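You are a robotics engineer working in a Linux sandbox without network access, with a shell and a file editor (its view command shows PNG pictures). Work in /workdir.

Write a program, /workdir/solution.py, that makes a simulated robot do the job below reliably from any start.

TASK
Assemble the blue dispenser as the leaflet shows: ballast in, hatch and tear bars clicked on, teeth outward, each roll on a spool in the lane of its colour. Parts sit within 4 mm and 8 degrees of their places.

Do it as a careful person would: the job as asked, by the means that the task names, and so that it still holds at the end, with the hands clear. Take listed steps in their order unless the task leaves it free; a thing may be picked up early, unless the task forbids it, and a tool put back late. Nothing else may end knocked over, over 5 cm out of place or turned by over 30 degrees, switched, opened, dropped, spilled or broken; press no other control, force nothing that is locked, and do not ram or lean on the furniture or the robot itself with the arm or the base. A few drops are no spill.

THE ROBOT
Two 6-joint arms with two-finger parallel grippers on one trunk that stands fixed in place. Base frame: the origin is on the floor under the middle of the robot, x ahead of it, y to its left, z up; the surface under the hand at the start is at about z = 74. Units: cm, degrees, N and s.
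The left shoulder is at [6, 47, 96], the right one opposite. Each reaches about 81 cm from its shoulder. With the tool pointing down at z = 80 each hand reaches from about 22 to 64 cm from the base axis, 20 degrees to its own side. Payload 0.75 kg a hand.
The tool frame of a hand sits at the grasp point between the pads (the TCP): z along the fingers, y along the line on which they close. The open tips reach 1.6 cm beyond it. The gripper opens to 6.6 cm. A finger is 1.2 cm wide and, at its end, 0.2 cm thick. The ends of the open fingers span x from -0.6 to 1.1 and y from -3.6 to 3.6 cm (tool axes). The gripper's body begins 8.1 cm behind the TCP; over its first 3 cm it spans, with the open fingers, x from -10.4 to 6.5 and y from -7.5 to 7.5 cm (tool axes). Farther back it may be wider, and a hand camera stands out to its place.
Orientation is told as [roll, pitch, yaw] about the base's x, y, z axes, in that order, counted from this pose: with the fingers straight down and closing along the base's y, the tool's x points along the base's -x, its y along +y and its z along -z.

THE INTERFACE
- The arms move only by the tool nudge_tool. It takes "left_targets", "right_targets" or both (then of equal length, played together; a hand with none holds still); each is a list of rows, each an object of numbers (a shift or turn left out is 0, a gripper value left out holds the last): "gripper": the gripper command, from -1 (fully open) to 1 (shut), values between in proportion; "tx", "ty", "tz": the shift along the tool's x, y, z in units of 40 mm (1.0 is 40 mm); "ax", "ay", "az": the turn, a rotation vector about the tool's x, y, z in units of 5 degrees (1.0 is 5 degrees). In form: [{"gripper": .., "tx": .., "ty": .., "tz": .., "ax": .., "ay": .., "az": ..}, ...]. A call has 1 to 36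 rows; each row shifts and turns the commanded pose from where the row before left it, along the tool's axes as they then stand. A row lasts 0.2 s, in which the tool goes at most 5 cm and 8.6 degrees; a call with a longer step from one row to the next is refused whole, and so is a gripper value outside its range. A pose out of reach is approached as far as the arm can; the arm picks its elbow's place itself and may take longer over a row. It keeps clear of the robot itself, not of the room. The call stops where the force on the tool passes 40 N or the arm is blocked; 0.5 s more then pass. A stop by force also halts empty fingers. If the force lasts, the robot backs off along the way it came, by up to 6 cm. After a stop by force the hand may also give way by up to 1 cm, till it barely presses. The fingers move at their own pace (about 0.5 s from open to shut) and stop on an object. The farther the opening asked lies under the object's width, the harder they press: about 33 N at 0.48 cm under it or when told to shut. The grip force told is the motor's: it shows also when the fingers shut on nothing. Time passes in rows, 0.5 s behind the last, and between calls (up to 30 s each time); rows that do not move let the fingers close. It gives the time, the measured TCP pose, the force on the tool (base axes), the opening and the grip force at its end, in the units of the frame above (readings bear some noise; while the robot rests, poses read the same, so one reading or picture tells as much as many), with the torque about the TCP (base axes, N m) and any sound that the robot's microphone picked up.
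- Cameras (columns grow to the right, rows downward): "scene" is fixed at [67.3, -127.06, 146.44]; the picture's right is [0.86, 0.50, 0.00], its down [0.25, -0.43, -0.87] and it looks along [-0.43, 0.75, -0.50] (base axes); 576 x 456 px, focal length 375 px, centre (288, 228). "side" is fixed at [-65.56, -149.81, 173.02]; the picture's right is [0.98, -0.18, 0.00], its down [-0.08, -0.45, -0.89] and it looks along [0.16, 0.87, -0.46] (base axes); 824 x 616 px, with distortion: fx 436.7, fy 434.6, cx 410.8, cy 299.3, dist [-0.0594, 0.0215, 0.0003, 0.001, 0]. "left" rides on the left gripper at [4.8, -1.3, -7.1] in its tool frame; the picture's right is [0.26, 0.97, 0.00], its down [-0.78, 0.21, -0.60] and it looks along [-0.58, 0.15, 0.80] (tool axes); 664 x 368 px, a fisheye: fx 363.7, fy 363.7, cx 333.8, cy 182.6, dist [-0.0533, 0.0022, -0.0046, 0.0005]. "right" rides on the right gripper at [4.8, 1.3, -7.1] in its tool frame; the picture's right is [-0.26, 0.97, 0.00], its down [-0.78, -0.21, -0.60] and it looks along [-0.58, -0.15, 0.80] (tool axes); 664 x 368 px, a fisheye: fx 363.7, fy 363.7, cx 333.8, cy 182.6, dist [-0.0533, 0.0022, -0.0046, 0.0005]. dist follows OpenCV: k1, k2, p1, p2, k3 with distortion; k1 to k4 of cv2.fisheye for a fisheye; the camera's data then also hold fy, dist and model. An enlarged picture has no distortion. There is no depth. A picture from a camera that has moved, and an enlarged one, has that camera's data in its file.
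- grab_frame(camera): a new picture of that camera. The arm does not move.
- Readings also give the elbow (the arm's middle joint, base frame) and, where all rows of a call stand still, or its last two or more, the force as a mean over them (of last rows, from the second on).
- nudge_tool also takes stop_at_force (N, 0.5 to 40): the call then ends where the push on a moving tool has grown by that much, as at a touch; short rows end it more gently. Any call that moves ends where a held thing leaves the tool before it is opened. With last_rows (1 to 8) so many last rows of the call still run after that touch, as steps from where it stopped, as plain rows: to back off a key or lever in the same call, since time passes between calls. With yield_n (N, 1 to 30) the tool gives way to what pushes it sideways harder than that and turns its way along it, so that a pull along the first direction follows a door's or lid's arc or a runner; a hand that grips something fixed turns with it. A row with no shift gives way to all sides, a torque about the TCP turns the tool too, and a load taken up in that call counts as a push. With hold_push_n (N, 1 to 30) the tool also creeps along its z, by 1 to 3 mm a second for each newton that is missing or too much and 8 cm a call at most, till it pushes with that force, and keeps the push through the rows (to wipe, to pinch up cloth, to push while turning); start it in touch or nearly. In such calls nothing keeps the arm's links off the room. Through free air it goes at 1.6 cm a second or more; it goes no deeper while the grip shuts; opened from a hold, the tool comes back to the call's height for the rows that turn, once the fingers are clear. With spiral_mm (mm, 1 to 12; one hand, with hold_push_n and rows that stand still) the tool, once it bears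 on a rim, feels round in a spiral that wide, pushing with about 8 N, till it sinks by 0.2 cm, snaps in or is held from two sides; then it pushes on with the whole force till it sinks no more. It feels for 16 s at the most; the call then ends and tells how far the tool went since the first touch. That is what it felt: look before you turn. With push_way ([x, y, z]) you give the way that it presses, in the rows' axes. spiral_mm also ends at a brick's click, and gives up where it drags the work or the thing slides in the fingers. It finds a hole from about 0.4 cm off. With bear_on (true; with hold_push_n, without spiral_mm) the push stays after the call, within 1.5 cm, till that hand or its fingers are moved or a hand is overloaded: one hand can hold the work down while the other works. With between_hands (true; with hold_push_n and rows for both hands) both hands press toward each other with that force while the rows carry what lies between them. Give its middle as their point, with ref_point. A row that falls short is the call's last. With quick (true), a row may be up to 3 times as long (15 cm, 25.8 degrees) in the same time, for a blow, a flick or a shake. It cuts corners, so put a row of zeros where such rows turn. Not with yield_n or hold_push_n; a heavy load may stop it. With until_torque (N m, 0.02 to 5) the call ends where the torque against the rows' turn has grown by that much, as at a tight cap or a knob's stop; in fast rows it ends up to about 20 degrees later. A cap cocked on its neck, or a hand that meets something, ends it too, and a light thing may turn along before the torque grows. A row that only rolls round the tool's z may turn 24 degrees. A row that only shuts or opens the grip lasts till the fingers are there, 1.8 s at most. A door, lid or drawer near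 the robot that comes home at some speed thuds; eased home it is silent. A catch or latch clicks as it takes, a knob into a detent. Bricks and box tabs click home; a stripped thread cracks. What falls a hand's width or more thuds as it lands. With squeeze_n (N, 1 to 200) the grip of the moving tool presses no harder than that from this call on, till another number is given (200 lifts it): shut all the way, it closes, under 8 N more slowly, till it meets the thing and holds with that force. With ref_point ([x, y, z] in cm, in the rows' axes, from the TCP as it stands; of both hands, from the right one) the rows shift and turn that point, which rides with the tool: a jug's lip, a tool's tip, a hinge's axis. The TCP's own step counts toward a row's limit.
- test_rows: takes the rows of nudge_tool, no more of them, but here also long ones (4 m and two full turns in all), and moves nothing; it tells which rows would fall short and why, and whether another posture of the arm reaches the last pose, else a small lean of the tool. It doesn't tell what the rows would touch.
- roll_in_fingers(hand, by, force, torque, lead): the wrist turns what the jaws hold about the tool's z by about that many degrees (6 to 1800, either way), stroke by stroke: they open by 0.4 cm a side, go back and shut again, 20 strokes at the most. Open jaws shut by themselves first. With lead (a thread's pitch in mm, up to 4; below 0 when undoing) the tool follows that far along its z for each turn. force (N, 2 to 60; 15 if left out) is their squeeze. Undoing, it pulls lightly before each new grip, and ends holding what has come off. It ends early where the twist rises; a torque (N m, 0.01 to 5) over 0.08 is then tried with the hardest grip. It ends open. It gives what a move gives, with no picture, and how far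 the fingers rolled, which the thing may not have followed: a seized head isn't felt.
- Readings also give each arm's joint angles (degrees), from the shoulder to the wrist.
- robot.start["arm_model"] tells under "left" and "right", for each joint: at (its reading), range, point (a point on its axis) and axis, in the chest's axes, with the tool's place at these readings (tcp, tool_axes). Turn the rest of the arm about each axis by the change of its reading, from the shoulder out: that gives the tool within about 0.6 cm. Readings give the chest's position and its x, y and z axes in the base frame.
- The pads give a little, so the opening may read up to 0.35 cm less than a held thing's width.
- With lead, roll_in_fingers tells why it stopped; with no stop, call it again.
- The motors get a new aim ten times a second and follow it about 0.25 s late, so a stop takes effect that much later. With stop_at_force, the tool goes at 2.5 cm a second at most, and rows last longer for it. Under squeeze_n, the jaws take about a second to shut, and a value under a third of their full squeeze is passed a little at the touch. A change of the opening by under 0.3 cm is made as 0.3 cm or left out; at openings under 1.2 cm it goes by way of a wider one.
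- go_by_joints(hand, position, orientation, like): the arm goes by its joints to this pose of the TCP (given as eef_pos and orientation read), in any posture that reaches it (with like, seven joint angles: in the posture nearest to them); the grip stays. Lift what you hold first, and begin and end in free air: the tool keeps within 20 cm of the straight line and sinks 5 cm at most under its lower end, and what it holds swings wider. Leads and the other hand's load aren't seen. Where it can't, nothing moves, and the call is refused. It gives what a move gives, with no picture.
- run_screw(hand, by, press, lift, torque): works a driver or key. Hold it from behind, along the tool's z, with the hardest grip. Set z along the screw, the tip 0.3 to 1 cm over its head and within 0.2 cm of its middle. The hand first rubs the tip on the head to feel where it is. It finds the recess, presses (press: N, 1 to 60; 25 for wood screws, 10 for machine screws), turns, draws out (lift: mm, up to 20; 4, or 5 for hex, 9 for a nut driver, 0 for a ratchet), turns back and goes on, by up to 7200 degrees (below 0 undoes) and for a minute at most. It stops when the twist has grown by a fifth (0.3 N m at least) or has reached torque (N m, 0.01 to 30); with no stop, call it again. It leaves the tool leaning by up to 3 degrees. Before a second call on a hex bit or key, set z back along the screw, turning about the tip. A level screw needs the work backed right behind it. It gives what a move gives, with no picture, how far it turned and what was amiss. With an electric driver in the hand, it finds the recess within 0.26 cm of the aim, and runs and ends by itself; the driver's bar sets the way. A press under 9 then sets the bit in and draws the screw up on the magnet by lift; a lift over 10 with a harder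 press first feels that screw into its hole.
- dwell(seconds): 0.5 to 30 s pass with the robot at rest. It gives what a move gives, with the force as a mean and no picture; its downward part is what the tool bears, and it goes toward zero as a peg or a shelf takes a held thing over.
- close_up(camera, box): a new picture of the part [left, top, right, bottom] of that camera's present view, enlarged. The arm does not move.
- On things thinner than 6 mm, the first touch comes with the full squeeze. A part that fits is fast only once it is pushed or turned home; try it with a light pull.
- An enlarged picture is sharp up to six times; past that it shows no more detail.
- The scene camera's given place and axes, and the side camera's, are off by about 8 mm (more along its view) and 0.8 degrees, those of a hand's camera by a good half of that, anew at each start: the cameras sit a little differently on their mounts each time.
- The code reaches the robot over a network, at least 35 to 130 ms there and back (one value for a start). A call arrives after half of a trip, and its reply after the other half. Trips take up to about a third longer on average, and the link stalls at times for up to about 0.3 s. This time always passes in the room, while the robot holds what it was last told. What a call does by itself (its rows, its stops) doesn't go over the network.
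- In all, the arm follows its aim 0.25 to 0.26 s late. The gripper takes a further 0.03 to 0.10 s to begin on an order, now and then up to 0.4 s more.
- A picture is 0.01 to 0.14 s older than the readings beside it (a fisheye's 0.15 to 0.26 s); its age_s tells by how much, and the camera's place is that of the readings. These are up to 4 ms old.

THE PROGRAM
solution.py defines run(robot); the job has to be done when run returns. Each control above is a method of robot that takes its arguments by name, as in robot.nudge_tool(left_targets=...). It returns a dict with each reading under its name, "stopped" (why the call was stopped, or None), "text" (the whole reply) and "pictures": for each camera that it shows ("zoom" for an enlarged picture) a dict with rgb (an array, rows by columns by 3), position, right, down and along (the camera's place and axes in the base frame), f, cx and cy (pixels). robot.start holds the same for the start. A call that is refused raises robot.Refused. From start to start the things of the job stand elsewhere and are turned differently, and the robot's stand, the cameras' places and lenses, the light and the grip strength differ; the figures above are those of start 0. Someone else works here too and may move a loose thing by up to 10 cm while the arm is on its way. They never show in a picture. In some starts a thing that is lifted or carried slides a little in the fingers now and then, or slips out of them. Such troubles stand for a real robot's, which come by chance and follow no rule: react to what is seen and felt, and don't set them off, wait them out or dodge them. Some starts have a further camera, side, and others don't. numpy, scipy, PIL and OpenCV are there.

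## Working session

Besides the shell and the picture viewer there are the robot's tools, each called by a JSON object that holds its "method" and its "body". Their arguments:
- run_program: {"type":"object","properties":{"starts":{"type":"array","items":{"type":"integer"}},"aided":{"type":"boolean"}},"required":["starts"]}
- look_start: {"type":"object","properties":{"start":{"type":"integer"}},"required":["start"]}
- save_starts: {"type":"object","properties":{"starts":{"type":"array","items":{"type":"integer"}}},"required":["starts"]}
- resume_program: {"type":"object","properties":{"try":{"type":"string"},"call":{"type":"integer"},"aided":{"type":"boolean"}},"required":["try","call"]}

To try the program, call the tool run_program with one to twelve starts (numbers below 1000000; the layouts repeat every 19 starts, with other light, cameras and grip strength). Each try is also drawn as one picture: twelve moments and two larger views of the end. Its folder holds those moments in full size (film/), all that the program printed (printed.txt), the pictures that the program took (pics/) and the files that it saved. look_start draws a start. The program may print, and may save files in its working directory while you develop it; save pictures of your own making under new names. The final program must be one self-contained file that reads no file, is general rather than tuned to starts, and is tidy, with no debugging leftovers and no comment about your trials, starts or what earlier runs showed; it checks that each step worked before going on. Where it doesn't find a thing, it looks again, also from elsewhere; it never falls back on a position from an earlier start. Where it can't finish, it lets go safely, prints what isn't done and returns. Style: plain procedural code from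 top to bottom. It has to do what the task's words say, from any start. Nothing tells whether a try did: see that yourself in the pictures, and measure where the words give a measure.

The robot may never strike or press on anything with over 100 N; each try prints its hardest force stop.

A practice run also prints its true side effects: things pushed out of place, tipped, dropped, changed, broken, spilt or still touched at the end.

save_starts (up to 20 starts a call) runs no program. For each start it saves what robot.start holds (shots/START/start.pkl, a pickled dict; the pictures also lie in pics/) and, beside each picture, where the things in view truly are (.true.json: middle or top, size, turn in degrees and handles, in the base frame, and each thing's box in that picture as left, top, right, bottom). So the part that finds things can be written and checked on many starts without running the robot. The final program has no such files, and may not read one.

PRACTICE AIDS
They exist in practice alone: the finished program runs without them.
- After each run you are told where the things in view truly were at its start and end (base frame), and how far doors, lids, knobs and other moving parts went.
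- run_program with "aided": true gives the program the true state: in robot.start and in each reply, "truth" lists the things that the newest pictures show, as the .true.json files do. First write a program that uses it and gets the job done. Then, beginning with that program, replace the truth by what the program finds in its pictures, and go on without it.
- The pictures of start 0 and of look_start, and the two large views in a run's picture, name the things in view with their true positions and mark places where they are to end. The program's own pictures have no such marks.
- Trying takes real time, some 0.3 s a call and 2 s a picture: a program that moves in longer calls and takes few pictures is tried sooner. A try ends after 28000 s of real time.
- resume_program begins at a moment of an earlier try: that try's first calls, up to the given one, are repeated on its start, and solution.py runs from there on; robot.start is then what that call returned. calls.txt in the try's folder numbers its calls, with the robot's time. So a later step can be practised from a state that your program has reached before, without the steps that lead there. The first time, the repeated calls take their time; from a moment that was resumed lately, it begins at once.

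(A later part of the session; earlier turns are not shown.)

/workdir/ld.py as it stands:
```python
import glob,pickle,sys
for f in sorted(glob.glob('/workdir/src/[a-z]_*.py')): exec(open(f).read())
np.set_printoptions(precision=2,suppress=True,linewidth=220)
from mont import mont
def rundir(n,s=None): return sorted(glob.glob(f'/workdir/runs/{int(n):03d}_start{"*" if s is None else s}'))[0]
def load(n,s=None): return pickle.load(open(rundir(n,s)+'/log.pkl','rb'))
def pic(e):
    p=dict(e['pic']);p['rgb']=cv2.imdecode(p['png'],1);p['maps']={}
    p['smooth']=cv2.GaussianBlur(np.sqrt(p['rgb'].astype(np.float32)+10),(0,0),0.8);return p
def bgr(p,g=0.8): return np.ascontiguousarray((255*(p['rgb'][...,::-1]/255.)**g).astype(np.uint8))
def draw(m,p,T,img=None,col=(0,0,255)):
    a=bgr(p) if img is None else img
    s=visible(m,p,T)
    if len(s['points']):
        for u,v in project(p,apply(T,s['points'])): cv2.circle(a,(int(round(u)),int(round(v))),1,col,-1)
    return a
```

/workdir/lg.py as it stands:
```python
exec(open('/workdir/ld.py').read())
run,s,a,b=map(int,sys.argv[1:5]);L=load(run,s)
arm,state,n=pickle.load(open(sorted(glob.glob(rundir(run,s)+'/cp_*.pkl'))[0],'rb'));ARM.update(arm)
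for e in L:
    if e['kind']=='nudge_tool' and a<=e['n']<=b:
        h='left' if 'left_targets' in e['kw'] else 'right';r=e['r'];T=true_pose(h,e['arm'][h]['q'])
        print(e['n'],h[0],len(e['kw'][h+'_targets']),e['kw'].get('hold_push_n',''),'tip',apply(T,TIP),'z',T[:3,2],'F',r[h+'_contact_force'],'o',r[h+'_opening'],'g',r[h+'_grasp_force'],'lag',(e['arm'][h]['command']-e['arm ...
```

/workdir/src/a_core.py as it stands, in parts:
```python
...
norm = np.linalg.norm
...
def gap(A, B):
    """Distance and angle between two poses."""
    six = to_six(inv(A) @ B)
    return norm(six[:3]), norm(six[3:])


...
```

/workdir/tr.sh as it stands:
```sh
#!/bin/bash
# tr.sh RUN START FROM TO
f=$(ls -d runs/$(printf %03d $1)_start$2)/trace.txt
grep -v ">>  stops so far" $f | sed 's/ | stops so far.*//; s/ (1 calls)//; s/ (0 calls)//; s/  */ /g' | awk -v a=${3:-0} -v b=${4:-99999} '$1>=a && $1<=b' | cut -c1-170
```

```bash
cd /workdir && sed -n 1,40p pv.py; python3 pv.py 33 -S 68 -n 148,180 ; ./tr.sh 33 39 318 345 | grep -v settle; ./tr.sh 33 39 425 460 | grep -v settle
```

```text
exec(open('/workdir/ld.py').read())
import argparse
p=argparse.ArgumentParser();p.add_argument('run');p.add_argument('-t',default='');p.add_argument('-n',default='');p.add_argument('-S',default=None);p.add_argument('-c',type=int,default=4);p.add_argument('-s',type=int,default=400);p.add_argument('-o',default='v/a.png');p.add_argument('-g',type=float,default=.75)
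a=p.parse_args();L=load(a.run,a.S);ims=[]
def want(n):
    if not a.n: return True
    for w in a.n.split(','):
        lo,hi=(w.split('-')*2)[:2]
        if int(lo)<=n<=int(hi): return True
for e in L:
    if e['kind']=='pic' and any(t in str(e['tag']) for t in a.t.split(',')) and want(e['n']):
        P=pic(e);im=bgr(P,a.g)
        for kind,T in {k:T for (k,T),_ in sorted(zip(e.get('fits',[]),e.get('priors',[])),key=lambda x:x[1][2])}.items(): draw(MODELS[kind],P,inv(P['camera'])@T,im)
        cv2.putText(im,'%d %s %s'%(e['n'],P['hand'][0],e['tag']),(4,24),0,.8,(0,255,255),2);ims.append(im)
mont(ims,a.o,a.c,a.s);print(len(ims))
2
 322 enter_lane reel [58.3 -1.3 81.1]
 323 dip 6.80: [0.39 0.11 7.43] ang 0.6
 324 press 2/30 [0.42 0.26 7.45] ang 0.6 F [-1.8, 1.5, 5.1]
 325 dip 6.80: [0.43 0.43 7.5 ] ang 0.8
 326 press 3/30 [0.4 0.28 7.44] ang 0.6 F [-9.6, 9.2, 5.6]
 331 dip 6.80: [-0.24 0.2 6.62] ang 0.0
 332 press 2/27 [-0.1 0.33 2.1 ] ang 0.3 F [-5.6, 4.2, 5.1]
 333 press 1/8 [-0.1 0.32 2.1 ] ang 0.2 F [-4.6, 3.7, 4.5]
 334 dip 1.50: [0. 0.14 1.48] ang 0.6
 335 press 4/12 [-0.01 0.01 1.28] ang 0.5 F [-11.6, 9.8, 7.0]
 337 >> stopped in row 7 (left hand): the force on the tool passed its limit at 56 N (the readings are from after the stop); the commanded pose is now the measured one st
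 337 wiggle [ 0.15 -0.25 -0.24] ang 0.7
 337 dip 0.68: [ 0.15 -0.25 -0.24] ang 0.7 (2 calls)
 338 press 4/8 [ 0.15 -0.22 -0.24] ang 0.9 F [-5.8, 6.2, 9.2]
 339 press 1/8 [ 0.16 -0.23 -0.23] ang 0.9 F [-0.6, 0.6, 5.5]
 339 let_go reel 1.00
 341 confirm left reel body [-5.6 3.8 6.9] 0.40
 342 fit body q=0.70 [-0.03 0.01 0.04 -0.05 0.03 -0.11]
 342 see_seat [ 0.14 -0.21 -0.24] ang 0.8
 342 fit reel q=0.89 [-0.05 -0.14 -0. -0.16 0.08 -0.17]
 342 fit reel q=0.90 [ 0.2 -0.11 0.24 -0.86 0.43 0.1 ]
 342 CHECKPOINT
 342 ===== fit_roll real 1660 clock 747.5
 342 stand_spool spool
 342 plan (0.87 (0.47 left w1.6/t0 23) place 60)
 342 take spool (0.47 left w1.6/t0 23)
 344 fit spool q=0.73 [ 0.05 0.1 -0. 0.04 -0.05 0. ]
 429 seize 2.96 (6 calls)
 432 fit reel q=0.95 [-0.01 0.02 0.17 1.52 -1.09 -0.01]
 433 plan (-6.85 (0 left w3.0/t88 None) place 59)
 433 line_up reel body [0. 3.8 6.9] 8.20
 433 peek reel body [0. 3.8 6.9] 8.20
 435 fit body q=0.85 [ 0.05 -0.03 0.04 -0.17 0.06 -0.01]
 437 fit reel q=0.95 [ 0. 0.02 0.01 1.49 0.11 -0.01]
 437 peek [ 0.35 -0.14 10. ] ang 0.5 (4 calls)
 448 enter_lane reel [55.9 -6.4 81.1]
 449 dip 6.80: [0.04 0.04 7. ] ang 0.2
 450 press 2/29 [0.12 0.15 1.51] ang 0.1 F [-4.7, 2.8, 5.4]
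 451 press 1/8 [0.13 0.15 1.5 ] ang 0.2 F [-3.7, 4.3, 4.4]
 452 dip 0.90: [0.07 0.04 0.14] ang 0.1
 453 press 4/8 [0.08 0.04 0.14] ang 0.1 F [-4.1, 8.3, 6.7]
 454 press 1/8 [ 0.07 -0.04 0.1 ] ang 0.3 F [-7.0, 12.2, 5.3]
 454 let_go reel 1.00
 456 confirm left reel body [0. 3.8 6.9] 0.40
 457 fit body q=0.52 [-0.1 0.05 0. -0.05 0.05 0.07]
 457 fit body q=0.55 [-0.08 0.08 0.01 -0.02 -0.08 -0.01]
 457 fit body q=0.55 [-1.05 0.07 0. -0.06 -0.16 -0.13]
 457 fit body q=0.56 [-0.79 -0.62 0.12 -0.06 -0.05 0.07]
 457 fit body q=0.58 [ 0.38 -0.77 0.03 -0. -0.05 0.03]
 457 fit body q=0.41 [ 0.55 0.2 0.14 -0.28 0.07 -2.07]
 457 fit body q=0.41 [ 0.8 0.66 -0.17 -0.11 0.07 -1.81]
 457 fit body q=0.62 [ 0.48 0.25 -0.47 -0.2 0.03 -1.5 ]
 457 see_seat [-0.12 -1.19 0.6 ] ang 1.4
 457 fit reel q=0.62 [-0.02 0.4 0.27 0.38 -0.19 1.03]
 457 fit reel q=0.99 [-0.14 0.05 -0.18 0.07 -0.04 1.11]
 457 !! confirm the reel does not sit right
 457 CHECKPOINT
 457 recover
 457 take_survey .
```

View /workdir/v/a.png

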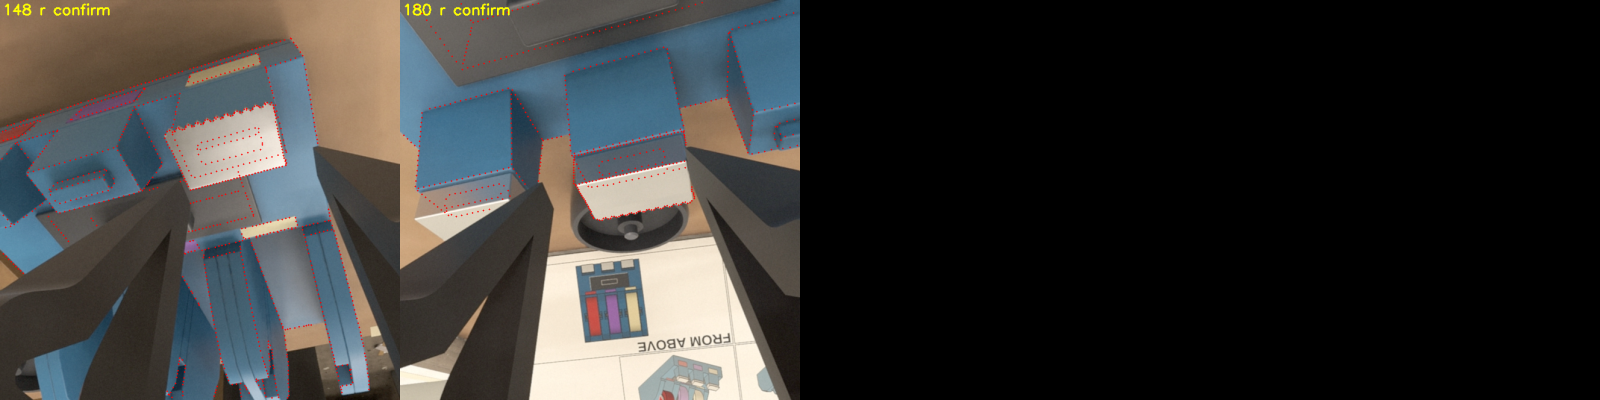

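```bash
cd /workdir && python3 pv.py 33 -S 39 -n 342,457,310-322 -s 500 -c 4; ./tr.sh 33 39 300 323 | grep -v settle; ./tr.sh 33 39 457 560 | grep -v -e settle -e " fit " | head -60
```

```text
5
 300 fit reel q=0.93 [-0. -0.02 0. 0.52 0.04 -0.3 ]
 303 fit reel q=0.93 [ 0.06 0.12 -0.2 0.29 -0.19 0. ]
 303 fit reel q=0.93 [ 0.06 0.12 -0.2 0.3 -0.2 0. ]
 308 seize 2.96 (5 calls)
 311 fit reel q=1.00 [ 0.06 0.02 -0.11 -0.08 1.26 0.12]
 312 plan (-5.19 (0 left w3.0/t90 None) place 59)
 312 line_up reel body [-5.6 3.8 6.9] 8.20
 312 peek reel body [-5.6 3.8 6.9] 8.20
 315 fit body q=0.86 [-0.05 -0.08 0.04 -0.11 0.04 -0.03]
 317 fit reel q=0.93 [ 0. 0.02 0.01 -0.04 0.04 0.1 ]
 317 peek [ 0.29 0.02 10.5 ] ang 0.3 (5 calls)
 322 enter_lane reel [58.3 -1.3 81.1]
 323 dip 6.80: [0.39 0.11 7.43] ang 0.6
 457 see_seat [-0.12 -1.19 0.6 ] ang 1.4
 457 !! confirm the reel does not sit right
 457 CHECKPOINT
 457 recover
 457 take_survey .
 490 take_stock body[53,-5] roll[37,29] reel[56,-6] reel[59,-2] spool[33,3] board[49,13] hatch[49,-3] ballast[49,-3] bar[48,4] bar[45,-1] bar[42,-6]
 490 plan (19.48 (2.13 right w3.0/t85! 34) pass ([32.4 -8.5 86.3] [0. 0. 0.] w3.0/t90))
 490 take reel (2.13 right w3.0/t85! 34)
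 498 seize 2.99 (6 calls)
 500 plan (17.00 (0 right w3.0/t87! None) pass ([29.3 -8.3 84.3] [0. 0. 0.] w3.0/t90))
 500 pass_over reel [29.3 -8.3 84.3] [0. 0. 0.] w3.0/t90
 512 seize 2.96 (7 calls)
 516 plan (32.76 (0 left w3.0/t90 None) pass ([30.5 -5.7 85.4] [0. 0. 0.] w3.0/t90))
 516 pass_over reel [30.5 -5.7 85.4] [0. 0. 0.] w3.0/t90
 525 seize 2.96 (5 calls)
 529 plan (17.40 (0 right w3.0/t89 None) pass ([30.5 -8.9 82.9] [0. 0. 0.] w3.0/t90))
 529 pass_over reel [30.5 -8.9 82.9] [0. 0. 0.] w3.0/t90
 538 seize 2.96 (5 calls)
 542 plan (-5.69 (0 left w3.0/t90 None) place 59)
 542 line_up reel body [0. 3.8 6.9] 8.20
 542 peek reel body [0. 3.8 6.9] 8.20
 546 peek [ 0.29 -0.19 9.83] ang 0.6 (4 calls)
 553 enter_lane reel [55.7 -6.6 81.1]
 554 dip 6.80: [ 0.01 -0.14 6.86] ang 0.2
 555 press 2/28 [ 0.13 -0.01 0.3 ] ang 0.3 F [-1.7, -0.5, 6.3]
 556 press 1/8 [ 0.12 -0.04 0.26] ang 0.4 F [0.6, -2.3, 5.6]
 556 let_go reel 1.00
 558 confirm left reel body [0. 3.8 6.9] 0.40
 559 see_seat [0.19 0.03 0.21] ang 0.5
 559 CHECKPOINT
 559 ===== fit_roll real 2628 clock 1213.9
 559 stand_spool spool
 559 plan (0.81 (0.41 left w1.6/t0 0) place 60)
 559 take spool (0.41 left w1.6/t0 0)
```

View /workdir/v/a.png

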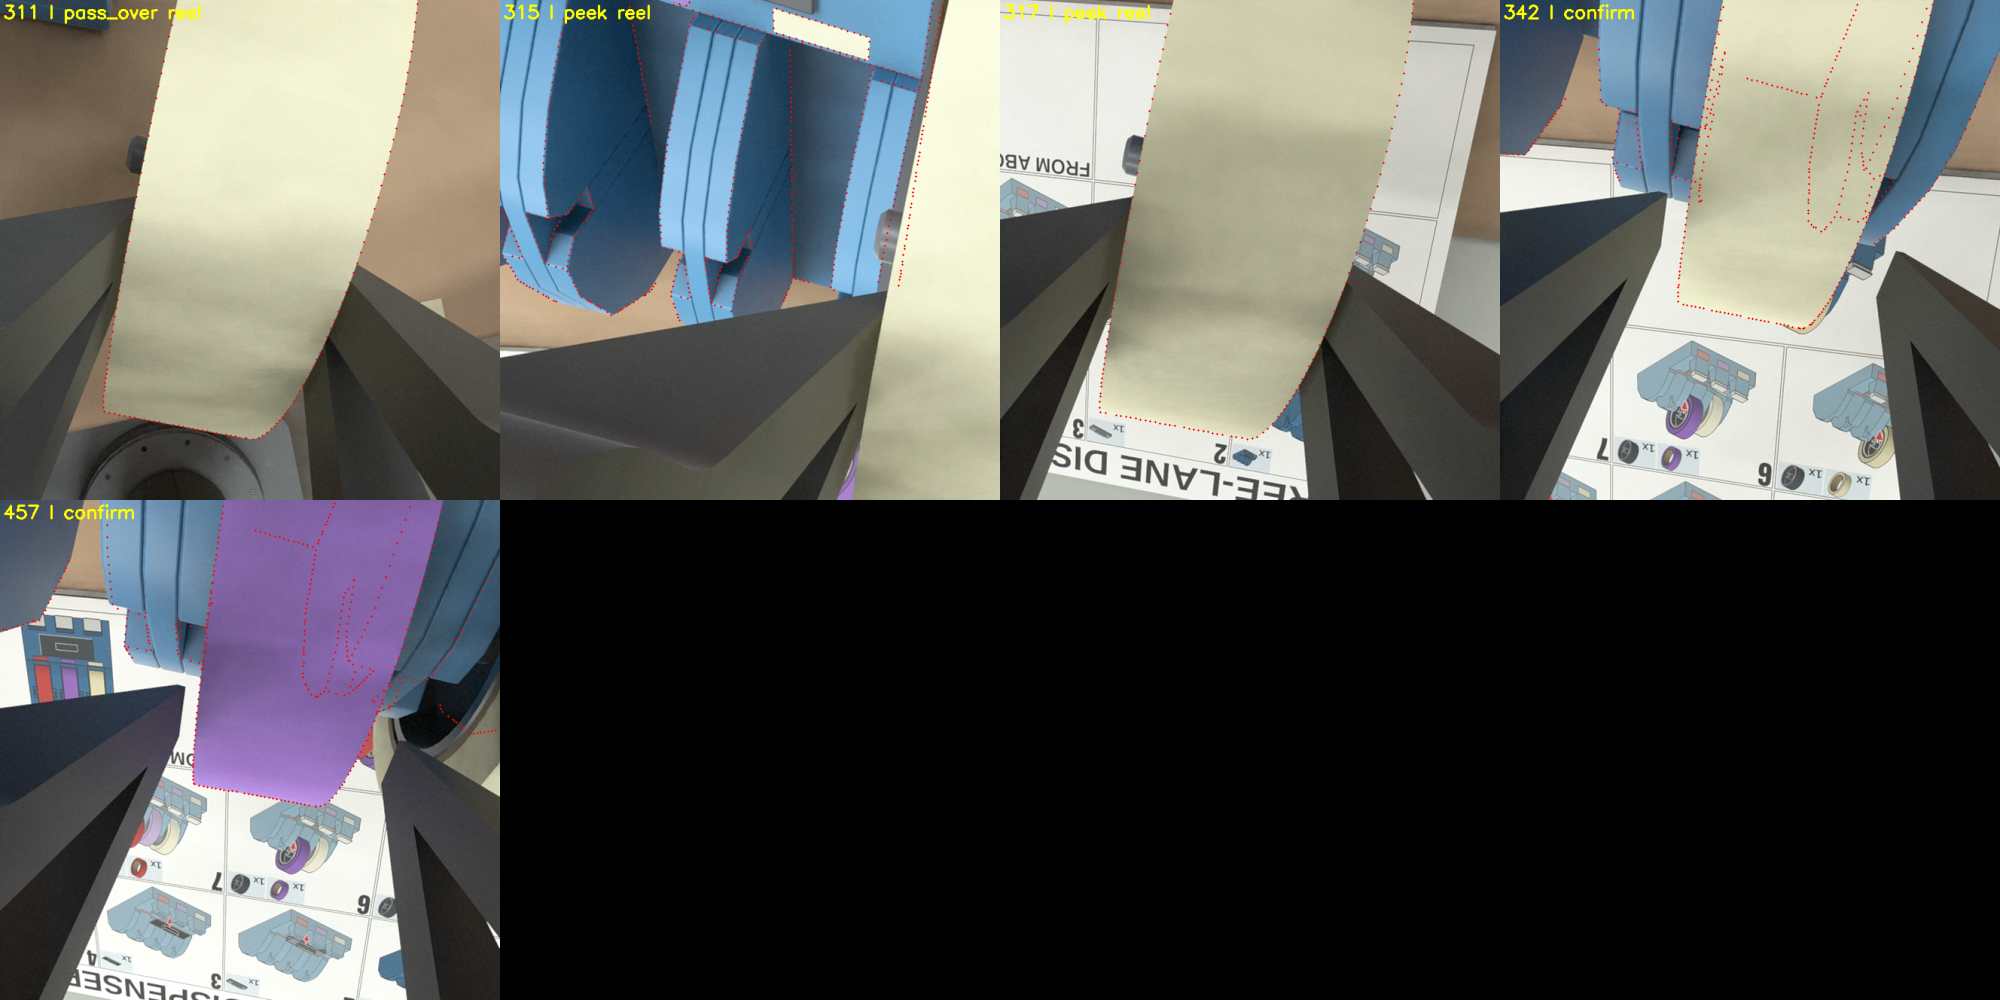

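```bash
cd /workdir && cat src/d_calib.py; grep -h -o "passed its limit at [0-9]* N" runs/0[23]*/trace.txt | sort | uniq -c
```

```text
# ---------------------------------------------------------------- the hand cameras and the joints' offsets

FLEX = np.array([0, 0, 0, 0.5, 0.35, 0])     # degrees per N m of gravity torque
FREE = (5, 5, 5, 10, 10, 10)


def wake_up(robot):
    """Reads the start and finds each camera's place on its hand from the fingers in its picture."""
    STATE.clear()
    STATE.update(robot=robot, things=[], sightings=[], snapped=False, random=np.random.default_rng(0), tabletop=np.zeros(GRID, bool),
                 clutter=TABLE + np.where(PLAN[..., 0] < 60, 10.0, 27.0))
    for hand in HANDS:
        ARM[hand] = dict(calibration=np.array([np.zeros(6), FLEX, np.zeros(6)]), holds=None)
    take_readings(robot.start)
    for hand in HANDS:
        arm, lens = ARM[hand], robot.start["pictures"][hand]
        arm["command"], arm["side"] = arm["q"].copy(), np.zeros(6)
        camera = pose(lens["position"], np.array([lens["right"], lens["down"], lens["along"]]).T)
        arm["mount"] = from_six(to_six(inv(read_pose(robot.start, hand)) @ camera))
        arm["lens"] = dict(lens, rgb=lens["rgb"][..., :0])
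        find_fingers(hand, lens)


def find_fingers(hand, lens):
    arm = ARM[hand]
    picture = dict(prepared(hand, lens), screens=[])
    model = shape(fingers(arm["opening"], 3.6), step=0.08)
    model = thinned(model, model["points"][:, 2] > -1.9)
    guesses = [pose((0, 0, depth), turn("z", roll)) @ inv(arm["mount"])
               for depth in np.arange(-1.8, 1.9, 0.3) for roll in np.arange(-1.8, 1.9, 0.6)]
    quality, T = best_fit(fit(model, picture, T, (5, 5, 5, 0.25, 0.25, 0.25)) for T in search(model, picture, guesses, 60, 2)[:20])
    if quality > 0.5:
        arm["mount"] = inv(T)


def sight_body(picture, guesses):
    """Looks for the body near these poses of the room and notes the sighting; gives its pose in the room, or None."""
    camera = true_pose(picture["hand"], picture["q"]) @ ARM[picture["hand"]]["mount"]
    leans = from_six(np.array(list(itertools.product([0], [0], (3.5, 5, 6.5), range(-8, 9, 4), range(-8, 9, 4), (-3, 0, 3)))))
    for upright in search(MODELS["body"], picture, inv(camera) @ np.array(guesses), 130, 5)[:4]:
        for T in [upright] + search(MODELS["body"], picture, upright @ leans @ pose((0, 0, -5)), 30, 4)[:3]:
            for reaches in ((16, 14, 10, 10), (10, 7, 7, 5, 5, 3, 3)):
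                quality, T = fit(MODELS["body"], picture, T, FREE, reaches)
            if quality > 0.68:
                STATE["sightings"].append((picture["hand"], picture["q"], T))
                return camera @ T
    return None


def calibrate(body):
    """Fits both arms' joint offsets and the body's place to all sightings of the body."""
    prior = np.array([np.zeros(6), FLEX, np.zeros(6)])
    spread = np.array([[1.5, 0.5, 0.5, 4, 2.5, 4], [0, 0.02, 0.08, 0.25, 0.2, 0], [0.05, 0.05, 0.08, 0.2, 0.2, 0]])

    def unpack(x):
        return body["T"] @ flat(*x[:3], z=0), dict(zip(HANDS, prior + spread * x[3:].reshape(2, 3, 6)))

    def misses(x):
        place, calibration = unpack(x)
        rows = [to_six(inv(true_pose(hand, q, calibration[hand])) @ place @ inv(ARM[hand]["mount"] @ T))
                for hand, q, T in STATE["sightings"]]
        return np.r_[np.ravel(np.array(rows) / [0.04, 0.04, 0.04, 0.12, 0.12, 0.12]), x[3:]]

    result = least_squares(misses, np.zeros(39), max_nfev=5)
    result = least_squares(misses, result.x, loss="cauchy", f_scale=3, max_nfev=6)
    body["T"], calibration = unpack(result.x)
    for hand in HANDS:
        ARM[hand]["calibration"] = calibration[hand]


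def on_plan(picture, image, height):
    """An image as it lies over the table's cells at that height, and which cells it shows."""
    points = apply(inv(picture["camera"]), np.dstack([PLAN, np.full(GRID, height)]).reshape(-1, 3))
    at = project(picture, points).astype(np.float32).reshape(*GRID, 2)
    return cv2.remap(image, at[..., 0], at[..., 1], cv2.INTER_LINEAR), in_sight(picture, points).reshape(GRID)


def viewpoints(hand, point, distance, slant=0, fuss=1.0):
    """Yields tool poses from which the hand's camera has a free view of a point, the easiest first."""
    arm, ground = ARM[hand], heights(2.5)
    angles = STATE["random"].uniform((-180, 0, -180), (180, 60, 180), (4000, 3))
    axes = Rotation.from_euler("ZYZ", angles, degrees=True).as_matrix() @ DOWN
    rays = axes @ arm["mount"][:3, :3] @ (0, -0.15, 0.99)
    poses = pose(np.asarray(point) - distance * rays - axes @ arm["mount"][:3, 3], axes)
    effort = np.nan_to_num(norm(backward(hand, poses) - arm["q"], axis=1)) / 120
    costs = strain(hand, poses) + fuss * (effort + ((np.degrees(np.arccos(-rays[:, 2].clip(-1, 1))) - slant) / 12) ** 2)
    own, walls = hand_points(OPEN, arm["holds"]), heights(0.0)
    for i in np.argsort(costs)[:np.sum(costs < 25)]:
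        line = point - np.linspace(0.4, 1, 12)[:, None] * distance * rays[i]
        if headroom(apply(poses[i], own), ground) > 3.5 and headroom(line, walls) > 0:
            yield poses[i]


def go_and_see(hand, point, distance, slant=0):
    """Points the hand's camera at a point, with empty fingers out of its way; tells whether it could."""
    park(OTHER[hand])
    for T in itertools.islice(viewpoints(hand, point, distance, slant), 12):
        if route(hand, ARM[hand]["q"], joints_for(hand, T), ARM[hand]["opening"]):
            travel(hand, T)
            if not ARM[hand]["holds"] and ARM[hand]["opening"] < OPEN - 0.5:
                grip(hand, OPEN)
            return True
    return False


def look_at(point, size=7, slant=15):
    """An enlarged picture of a place on the table, from whichever hand gets a view of it."""
    for hand in sorted(HANDS, key=lambda hand: (bool(ARM[hand]["holds"]), norm(SHOULDER[hand] - point))):
        if go_and_see(hand, point, 24, slant) or go_and_see(hand, point, 34, slant):
            return close_view(hand, point + circle(size, 0, 12))
    raise Trouble("no camera gets a view of a place on the table")


def find_body():
    """Looks over the table for a large blue thing, then closely for its turn."""
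    for x, y in ((48, -4), (50, -26), (48, 16), (38, -12), (62, -12), (62, 8), (48, -42)):
        hand = "right" if y < 0 else "left"
        if not go_and_see(hand, (x, y, TABLE), 42):
            continue
        picture = wide_view(hand)
        rgb, shown = on_plan(picture, picture["rgb"].astype(np.float32), TABLE + 5)
        blue = ndimage.gaussian_filter(shown * (rgb[..., 2] > 1.4 * rgb[..., 0] + 8).astype(float), 6 / CELL)
        middle = np.r_[PLAN[np.unravel_index(blue.argmax(), GRID)], TABLE + 4]
        if blue.max() > 0.3 and go_and_see(hand, middle, 32, 20):
            picture = close_view(hand, middle + box(-13, 13, -13, 13, -4, 4))
            T = sight_body(picture, [flat(*middle[:2], yaw) for yaw in range(0, 360, 4)])
            if T is not None:
                return dict(kind="body", T=flat(*apply(T, (0, 0, 4))[:2], heading(T[:3, 0]), TABLE + 0.13))
    raise Trouble("the dispenser was not found")


def learn_arms(body):
    """Sights the body from unlike postures of both arms, and fits the joints' offsets to what was seen."""
    pictures = []
    for hand in HANDS:
        park(OTHER[hand])
        middle = apply(body["T"], (0, 0, 4))
        poses = [T for far in (23, 27, 31) for T in itertools.islice(viewpoints(hand, middle, far, 25, 0.1), 120)]
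        joints = backward(hand, np.array(poses)) / (8, 15, 20, 25, 12, 50)
        chosen = [0]
        while len(chosen) < 7:
            chosen.append(norm(joints[:, None] - joints[chosen], axis=2).min(1).argmax())
        for i in sorted(chosen, key=lambda i: joints[i, 5]):
            if route(hand, ARM[hand]["q"], joints_for(hand, poses[i]), OPEN):
                travel(hand, poses[i])
                pictures.append(close_view(hand, outline(body)))
    for turns in (range(-12, 13, 3), range(-21, 22, 3), range(-4, 5, 2)):
        guesses = [body["T"] @ flat(0, 0, yaw, z) for yaw in turns for z in (-1, 1)]
        pictures = [picture for picture in pictures if sight_body(picture, guesses) is None]
        calibrate(body)
    if min(sum(sighting[0] == hand for sighting in STATE["sightings"]) for hand in HANDS) < 4:
        raise Trouble("the dispenser could not be seen well enough")
     20 passed its limit at 40 N
      4 passed its limit at 41 N
      8 passed its limit at 42 N
      2 passed its limit at 49 N
      2 passed its limit at 56 N
```

```bash
cd /workdir && cat src/c_room.py; grep -H "passed its limit at" runs/0[23]*/trace.txt | cut -c1-130
```

```text
# ---------------------------------------------------------------- what stands on the table, and ways round it

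CELL, CORNER, GRID = 0.5, np.array([0.0, -95.0]), (230, 360)
PLAN = CORNER + CELL * np.moveaxis(np.indices(GRID), 0, -1)     # the place of each cell
BULK = {"body": [(8.9, -10.75, -2.3, 3.8), (7.5, -10.75, -8.0, 8.2), (8.9, -2.4, -0.7, 6.8), (8.9, -0.7, 9.0, 9.2),
                 (8.9, 9.0, 10.75, 7.4)],
        "ballast": [(4.9, -1.4, 1.4, 2.1)], "hatch": [(5.4, -1.9, 1.9, 1.8)], "bar": [(1.7, -1.0, 1.0, 1.1)],
        "board": [(3.6, -14.0, 14.0, 1.2)]}
ROUND = {"roll": (5.4, 1.5), "spool": (3.75, 1.5), "reel": (5.4, 1.5)}


def lattice(x0, x1, y0, y1, z0, z1, step=2.0):
    sides = [np.linspace(a, b, 1 + int(np.ceil((b - a) / step))) for a, b in ((x0, x1), (y0, y1), (z0, z1))]
    return [p for p in itertools.product(*sides) if any(v in (side[0], side[-1]) for v, side in zip(p, sides))]


GRIPPER = np.array(lattice(-2.2, 2.4, -7.2, 7.2, -10.2, -7.8) + lattice(3.5, 6.4, -2.6, 2.6, -9.2, -6.6)
                   + lattice(-10.5, -5, -2.2, 2.2, -13.3, -8.9) + lattice(-2.6, 2.6, -2.4, 2.4, -21, -11, 2.6))


def cells(points):
    return np.clip(np.round((np.asarray(points)[..., :2] - CORNER) / CELL).astype(int), 0, np.array(GRID) - 1)


def hulls(thing):
    """Corner points of the blocks that a thing fills, in its own frame."""
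    if thing["kind"] in ROUND:
        drums = [ROUND[thing["kind"]]] + [(0.4, 2.2)] * (thing["kind"] != "roll")
        return [circle(radius, -half, 16) + circle(radius, half, 16) for radius, half in drums]
    return [box(-half, half, y0, y1, 0, top) for half, y0, y1, top in BULK[thing["kind"]]]


def outline(thing):
    return np.vstack([apply(where(thing), corners) for corners in hulls(thing)])


def known(*kinds):
    return [thing for thing in STATE["things"] if thing["kind"] in kinds]


def held():
    return [thing for thing in STATE["things"] if thing.get("hand")]


def standing(*without):
    """The things that no hand holds, but for these."""
    return [thing for thing in STATE["things"] if not thing.get("hand") and not any(thing is other for other in without)]


def footprint(points):
    return cv2.fillConvexPoly(np.zeros(GRID, np.uint8), cv2.convexHull(cells(points)[:, ::-1].astype(np.int32)), 1) > 0


def widened(image, margin):
    size = 2 * int(round(margin / CELL)) + 1
    return cv2.dilate(image.astype(np.float32), cv2.getStructuringElement(cv2.MORPH_ELLIPSE, (size, size))).astype(image.dtype)


def heights(margin, things=None):
    """How high the room is filled over each cell of the table, widened by a margin."""
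    result = STATE["clutter"]
    for thing in standing() if things is None else things:
        for corners in hulls(thing):
            points = apply(thing["T"], corners)
            result = np.maximum(result, footprint(points) * points[:, 2].max())
    return widened(result, margin)


def hand_points(opening, load=None):
    """Points over the gripper, the fingers and a held thing, in the tool frame."""
    corners = np.array(fingers(opening, 1.0)).reshape(2, 2, 4, 3)
    rims = np.concatenate([corners, (corners[:, :, [0, 1]] + corners[:, :, [2, 3]]) / 2], axis=2)
    points = [GRIPPER] + [(rims[:, 0] + back * (rims[:, 1] - rims[:, 0])).reshape(-1, 3)
                          for back in (0, 0.4, 0.8, 1.3, 1.9, 2.6, 3.4, 4.2, 5, 6, 7, 8)]
    if load is not None:
        points += [apply(load["in_hand"], corners) for corners in hulls(load)]
    return np.vstack(points)


def arm_points(hand, q, points):
    """The hand's points in the room, and those of the forearm's underside."""
    offset = ARM[hand]["calibration"][0]
    T, places = forward(hand, q + offset)[:2]
    forearm = np.linspace(places[2], places[4], 8)
    return np.vstack([apply(T, points), forearm - (0, 0, 4), forearm + (0, 0, 2)])


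def headroom(points, ground):
    return (points[:, 2] - ground[tuple(cells(points).T)]).min()


def route(hand, start, goal, opening):
    """Joint readings from start to goal that keep clear of the room and the other arm, or None."""
    own = hand_points(opening, ARM[hand]["holds"])
    other = ARM[OTHER[hand]]
    neighbour = cKDTree(arm_points(OTHER[hand], other["q"], hand_points(other["opening"], other["holds"])))
    ground = heights(2.0)

    def room(q):
        points = arm_points(hand, q, own)
        return min(headroom(points, ground), neighbour.query(points, distance_upper_bound=9)[0].min() - 2)

    def rising(q):
        """The way straight up from q until the hand is over everything near it."""
        T, path = true_pose(hand, q), [q]
        while headroom(arm_points(hand, path[-1], own), ground) < 2.5 and len(path) < 12 \
                and strain(hand, lifted(T, len(path))) < np.inf:
            path.append(joints_for(hand, lifted(T, len(path))))
        return path

    def raised(q, height):
        T = true_pose(hand, q)
        inward = np.r_[(SHOULDER[hand] - T[:3, 3])[:2], 0]
        options = [pose(inward / norm(inward) * pull + (0, 0, height)) @ T for pull in (0, 1, 2, 3.5, 6, 9)]
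        return next((joints_for(hand, option) for option in options if strain(hand, option) < np.inf), q)

    leaving, arriving = rising(start), rising(goal)[::-1]
    start, goal = leaving[-1], arriving[0]
    first, last = room(start) - 0.3, room(goal) - 0.3
    ways = [[]] + [[raised(start, up), raised(goal, over)] for up, over in ((3, 3), (7, 7), (12, 4), (4, 12), (13, 13), (19, 19))]
    for lean, height in itertools.product(((0, 80), (-20, 95), (10, 60)), (6, 12)):
        ways.append([raised(start, height)] + [np.r_[q[0], lean, q[3], 90, q[5]] for q in (start, goal)] + [raised(goal, height)])
    for aside in STATE["random"].normal(size=(150, 2, 6)) * np.linspace(6, 24, 150)[:, None, None]:
        ways.append(list((aside + (start, goal)).clip(JOINT_MIN + 8, JOINT_MAX - 8)))
    best = (-1.5, None)
    for way in ways:
        stops = [start] + way + [goal]
        path = [q for a, b in zip(stops, stops[1:]) for q in joint_line(hand, a, b)]
        spares = (room(q) - min(3.5, first + np.abs(q - start).max() / 8, last + np.abs(q - goal).max() / 8) for q in path)
        spares = list(itertools.takewhile(lambda spare: spare > best[0] + 0.3, spares))
        if len(spares) == len(path):
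            best = (min(spares), leaving[1:] + path + arriving)
        if best[0] > -0.4:
            break
    return best[1]


def travel(hand, T, opening=None):
    """Brings the fingers to T through free air."""
    arm, goal = ARM[hand], joints_for(hand, T)
    for _ in range(3):
        path = route(hand, arm["q"], goal, max(arm["opening"], opening or 0))
        if path is None:
            raise Trouble("there is no free way for the %s arm" % hand)
        far = np.abs(path[-1] - path[max(0, len(path) - 5)]) > 1
        if not follow(hand, path, opening):
            arm["command"] = np.where(far, arm["q"] + SAG + arm["side"] * SLACK / 2, arm["command"])
            return
    raise Trouble("the %s arm is held up on its way" % hand)


def park(hand):
    T = pose((29, np.sign(SHOULDER[hand][1]) * 42, 98), DOWN)
    if gap(tool(hand), T)[0] > 5:
        travel(hand, T)

runs/020_start3/trace.txt:  66    >> stopped in row 18 (right hand): the force on the tool passed its limit at 40 N (the readings 
runs/022_start13/trace.txt: 116    >> stopped in row 9 (right hand): the force on the tool passed its limit at 42 N (the readings 
runs/024_start0/trace.txt: 140    >> stopped in row 6 (right hand): the force on the tool passed its limit at 49 N (the readings a
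runs/024_start1/trace.txt: 129    >> stopped in row 9 (right hand): the force on the tool passed its limit at 42 N (the readings a
runs/024_start2/trace.txt: 151    >> stopped in row 7 (right hand): the force on the tool passed its limit at 41 N (the readings a
runs/024_start4/trace.txt: 185    >> stopped in row 4 (right hand): the force on the tool passed its limit at 40 N (the readings a
runs/024_start7/trace.txt: 184    >> stopped in row 8 (left hand): the force on the tool passed its limit at 42 N (the readings ar
runs/024_start8/trace.txt: 122    >> stopped in row 1 (right hand): the force on the tool passed its limit at 40 N (the readings a
runs/025_start10/trace.txt: 115    >> stopped in row 10 (right hand): the force on the tool passed its limit at 40 N (the readings
runs/025_start4/trace.txt: 201    >> stopped in row 12 (right hand): the force on the tool passed its limit at 41 N (the readings 
runs/025_start7/trace.txt: 182    >> stopped in row 4 (right hand): the force on the tool passed its limit at 40 N (the readings a
runs/032_start39/trace.txt: 241    >> stopped in row 6 (left hand): the force on the tool passed its limit at 40 N (the readings a
runs/032_start45/trace.txt: 241    >> stopped in row 7 (left hand): the force on the tool passed its limit at 40 N (the readings a
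runs/032_start45/trace.txt: 261    >> stopped in row 8 (left hand): the force on the tool passed its limit at 40 N (the readings a
runs/033_start39/trace.txt: 337    >> stopped in row 7 (left hand): the force on the tool passed its limit at 56 N (the readings a
runs/033_start68/trace.txt: 254    >> stopped in row 10 (right hand): the force on the tool passed its limit at 42 N (the readings
runs/033_start68/trace.txt: 275    >> stopped in row 10 (right hand): the force on the tool passed its limit at 40 N (the readings
runs/033_start68/trace.txt: 289    >> stopped in row 9 (right hand): the force on the tool passed its limit at 40 N (the readings 
```

```bash
cd /workdir && python3 lg.py 33 39 330 339; grep -n "56 N" runs/033_start39/trace.txt | cut -c1-500; sed -n 330,342p runs/033_start39/calls.txt
```

```text
330 l 7  tip [56.72 -0.23 91.42] z [ 0.59 -0.29 -0.75] F [2.4, -3.0, 4.8] o 2.96 g 33.1 lag [ 0.1 -1.4  0.   0.1 -0.7 -0.4]
331 l 7  tip [56.84 -0.32 89.92] z [ 0.59 -0.29 -0.75] F [0.0, -0.7, 2.7] o 2.96 g 33.0 lag [ 0.  -2.   0.9  0.2 -1.  -0.5]
332 l 27 2 tip [56.89 -0.48 85.38] z [ 0.59 -0.3  -0.75] F [-5.6, 4.2, 5.1] o 2.96 g 33.2 lag [ 0.1 -4.9 -2.6 -2.6  5.4  3.1]
333 l 8 1 tip [56.88 -0.48 85.38] z [ 0.59 -0.3  -0.75] F [-4.6, 3.7, 4.5] o 2.96 g 32.7 lag [ 0.  -0.6  0.3 -0.1 -0.2  0.1]
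334 l 4  tip [56.69 -0.5  84.77] z [ 0.59 -0.29 -0.75] F [-16.6, 14.0, 13.1] o 2.96 g 33.5 lag [ 0.1  0.6  0.7  0.6 -1.2 -1. ]
335 l 12 4 tip [56.59 -0.44 84.6 ] z [ 0.58 -0.29 -0.76] F [-11.6, 9.8, 7.0] o 2.96 g 33.3 lag [ 0.1  0.5  0.9  1.1 -1.6 -1.3]
336 l 4  tip [56.69 -0.51 84.56] z [ 0.59 -0.29 -0.75] F [-11.9, 8.5, 19.9] o 2.96 g 32.6 lag [ 0.1  0.9  0.8 -0.3 -0.8  0.2]
337 l 19  tip [56.29 -0.5  83.09] z [ 0.58 -0.28 -0.76] F [3.2, -2.4, 3.6] o 2.92 g 32.7 lag [ 0.4 -0.2  0.5 -0.9 -0.7  1.1]
338 l 8 4 tip [56.31 -0.52 83.09] z [ 0.58 -0.28 -0.76] F [-5.8, 6.2, 9.2] o 2.92 g 33.4 lag [ 0.1 -0.6  0.2 -0.4 -0.   0.1]
339 l 8 1 tip [56.3  -0.52 83.1 ] z [ 0.58 -0.28 -0.76] F [-0.6, 0.6, 5.5] o 2.92 g 33.2 lag [ 0.  -0.6  0.2 -0.  -0.2 -0. ]
257: 337    >> stopped in row 7 (left hand): the force on the tool passed its limit at 56 N (the readings are from after the stop); the commanded pose is now the measured one stopped in row 7 (left hand): the force on the tool passed its limit at 56 N (the readings are from after the stop); the commanded pose is now the measured one
330 721.4 s nudge_tool
331 723.4 s nudge_tool
332 729.4 s nudge_tool
333 731.6 s nudge_tool
334 733.0 s nudge_tool
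335 736.0 s nudge_tool
336 737.4 s nudge_tool
337 739.3 s nudge_tool
338 741.5 s nudge_tool
339 743.7 s nudge_tool
340 745.9 s nudge_tool
341 747.5 s nudge_tool
342 747.6 s close_up
```

```bash
cd /workdir && cat ld.py | head -30; cat > cf.py <<'E'
exec(open('/workdir/ld.py').read())
import sys,glob
rows={}
for run in sys.argv[1:]:
  for d in sorted(glob.glob('runs/%s_start*'%run)):
    L=pickle.load(open(d+'/log.pkl','rb'))
    for e in L:
        if e['kind']=='pic' and e['tag'].startswith('confirm') and 'fits' in e:
            f=[(p[2],k,T,p[1]) for (k,T),p in zip(e['fits'],e['priors']) if k!='body']
            qb=[p[2] for p in e['priors'] if p[0]=='body']
            if not f: continue
            place=f[0][3];q,k,T,_=max(f,key=lambda x:x[0])
            dv=(T-place)[:3,3];ray=place[:3,3]-e['pic']['camera'][:3,3];ray/=norm(ray)
            al=dv@ray;ac=norm(dv-al*ray)
            ang=np.degrees(np.arccos(min(1,abs(T[:3,2]@place[:3,2])))) if k=='reel' else gap(T,place)[1]
            rows.setdefault(k,[]).append((al,ac,ang,q,qb[0]))
            if norm(dv)>0.3 or ang>3 or qb[0]<0.6 or q<0.6: print(d[5:],e['n'],k,'along %.2f across %.2f ang %.1f q %.2f qb %.2f'%(al,ac,ang,q,qb[0]))
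np.set_printoptions(precision=2,suppress=True)
for k,v in rows.items(): v=np.array(v);print(k,len(v),np.median(v,0),v.std(0))
E
python3 cf.py 031 032 033
```

```text
import glob,pickle,sys
for f in sorted(glob.glob('/workdir/src/[a-z]_*.py')): exec(open(f).read())
np.set_printoptions(precision=2,suppress=True,linewidth=220)
from mont import mont
def rundir(n,s=None): return sorted(glob.glob(f'/workdir/runs/{int(n):03d}_start{"*" if s is None else s}'))[0]
def load(n,s=None): return pickle.load(open(rundir(n,s)+'/log.pkl','rb'))
def pic(e):
    p=dict(e['pic']);p['rgb']=cv2.imdecode(p['png'],1);p['maps']={}
    p['smooth']=cv2.GaussianBlur(np.sqrt(p['rgb'].astype(np.float32)+10),(0,0),0.8);return p
def bgr(p,g=0.8): return np.ascontiguousarray((255*(p['rgb'][...,::-1]/255.)**g).astype(np.uint8))
def draw(m,p,T,img=None,col=(0,0,255)):
    a=bgr(p) if img is None else img
    s=visible(m,p,T)
    if len(s['points']):
        for u,v in project(p,apply(T,s['points'])): cv2.circle(a,(int(round(u)),int(round(v))),1,col,-1)
    return a
032_start39 245 bar along -0.80 across 0.18 ang 8.7 q 0.61 qb 0.87
032_start40 422 reel along 0.01 across 0.22 ang 0.1 q 0.99 qb 0.59
032_start51 350 reel along -0.24 across 0.24 ang 0.2 q 0.93 qb 0.78
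032_start51 439 reel along -0.07 across 0.17 ang 2.5 q 0.99 qb 0.59
032_start52 115 ballast along 0.23 across 0.17 ang 3.0 q 0.93 qb 0.85
032_start53 193 bar along -0.36 across 0.03 ang 1.3 q 0.83 qb 0.87
032_start57 569 reel along 0.06 across 0.22 ang 1.3 q 0.98 qb 0.58
033_start39 457 reel along -1.36 across 0.37 ang 2.5 q 0.99 qb 0.52
033_start58 141 ballast along 0.09 across 0.17 ang 3.4 q 0.83 qb 0.76
033_start62 169 bar along -0.37 across 0.04 ang 1.5 q 0.75 qb 0.75
033_start62 252 bar along -0.38 across 0.07 ang 1.3 q 0.83 qb 0.80
033_start62 461 reel along 0.08 across 0.19 ang 4.2 q 0.85 qb 0.69
033_start63 381 reel along -0.05 across 0.17 ang 0.7 q 1.00 qb 0.58
033_start65 464 reel along -0.03 across 0.14 ang 3.8 q 0.97 qb 0.74
033_start68 180 bar along -0.43 across 0.01 ang 0.3 q 0.86 qb 0.83
ballast 26 [-0.05  0.11  1.18  0.86  0.76] [0.11 0.04 0.67 0.05 0.04]
hatch 26 [-0.16  0.02  0.86  0.9   0.78] [0.07 0.03 0.51 0.04 0.05]
bar 80 [-0.07  0.03  1.34  0.89  0.84] [0.13 0.02 1.   0.07 0.06]
reel 74 [-0.    0.14  0.35  0.98  0.73] [0.17 0.07 0.76 0.04 0.08]
```

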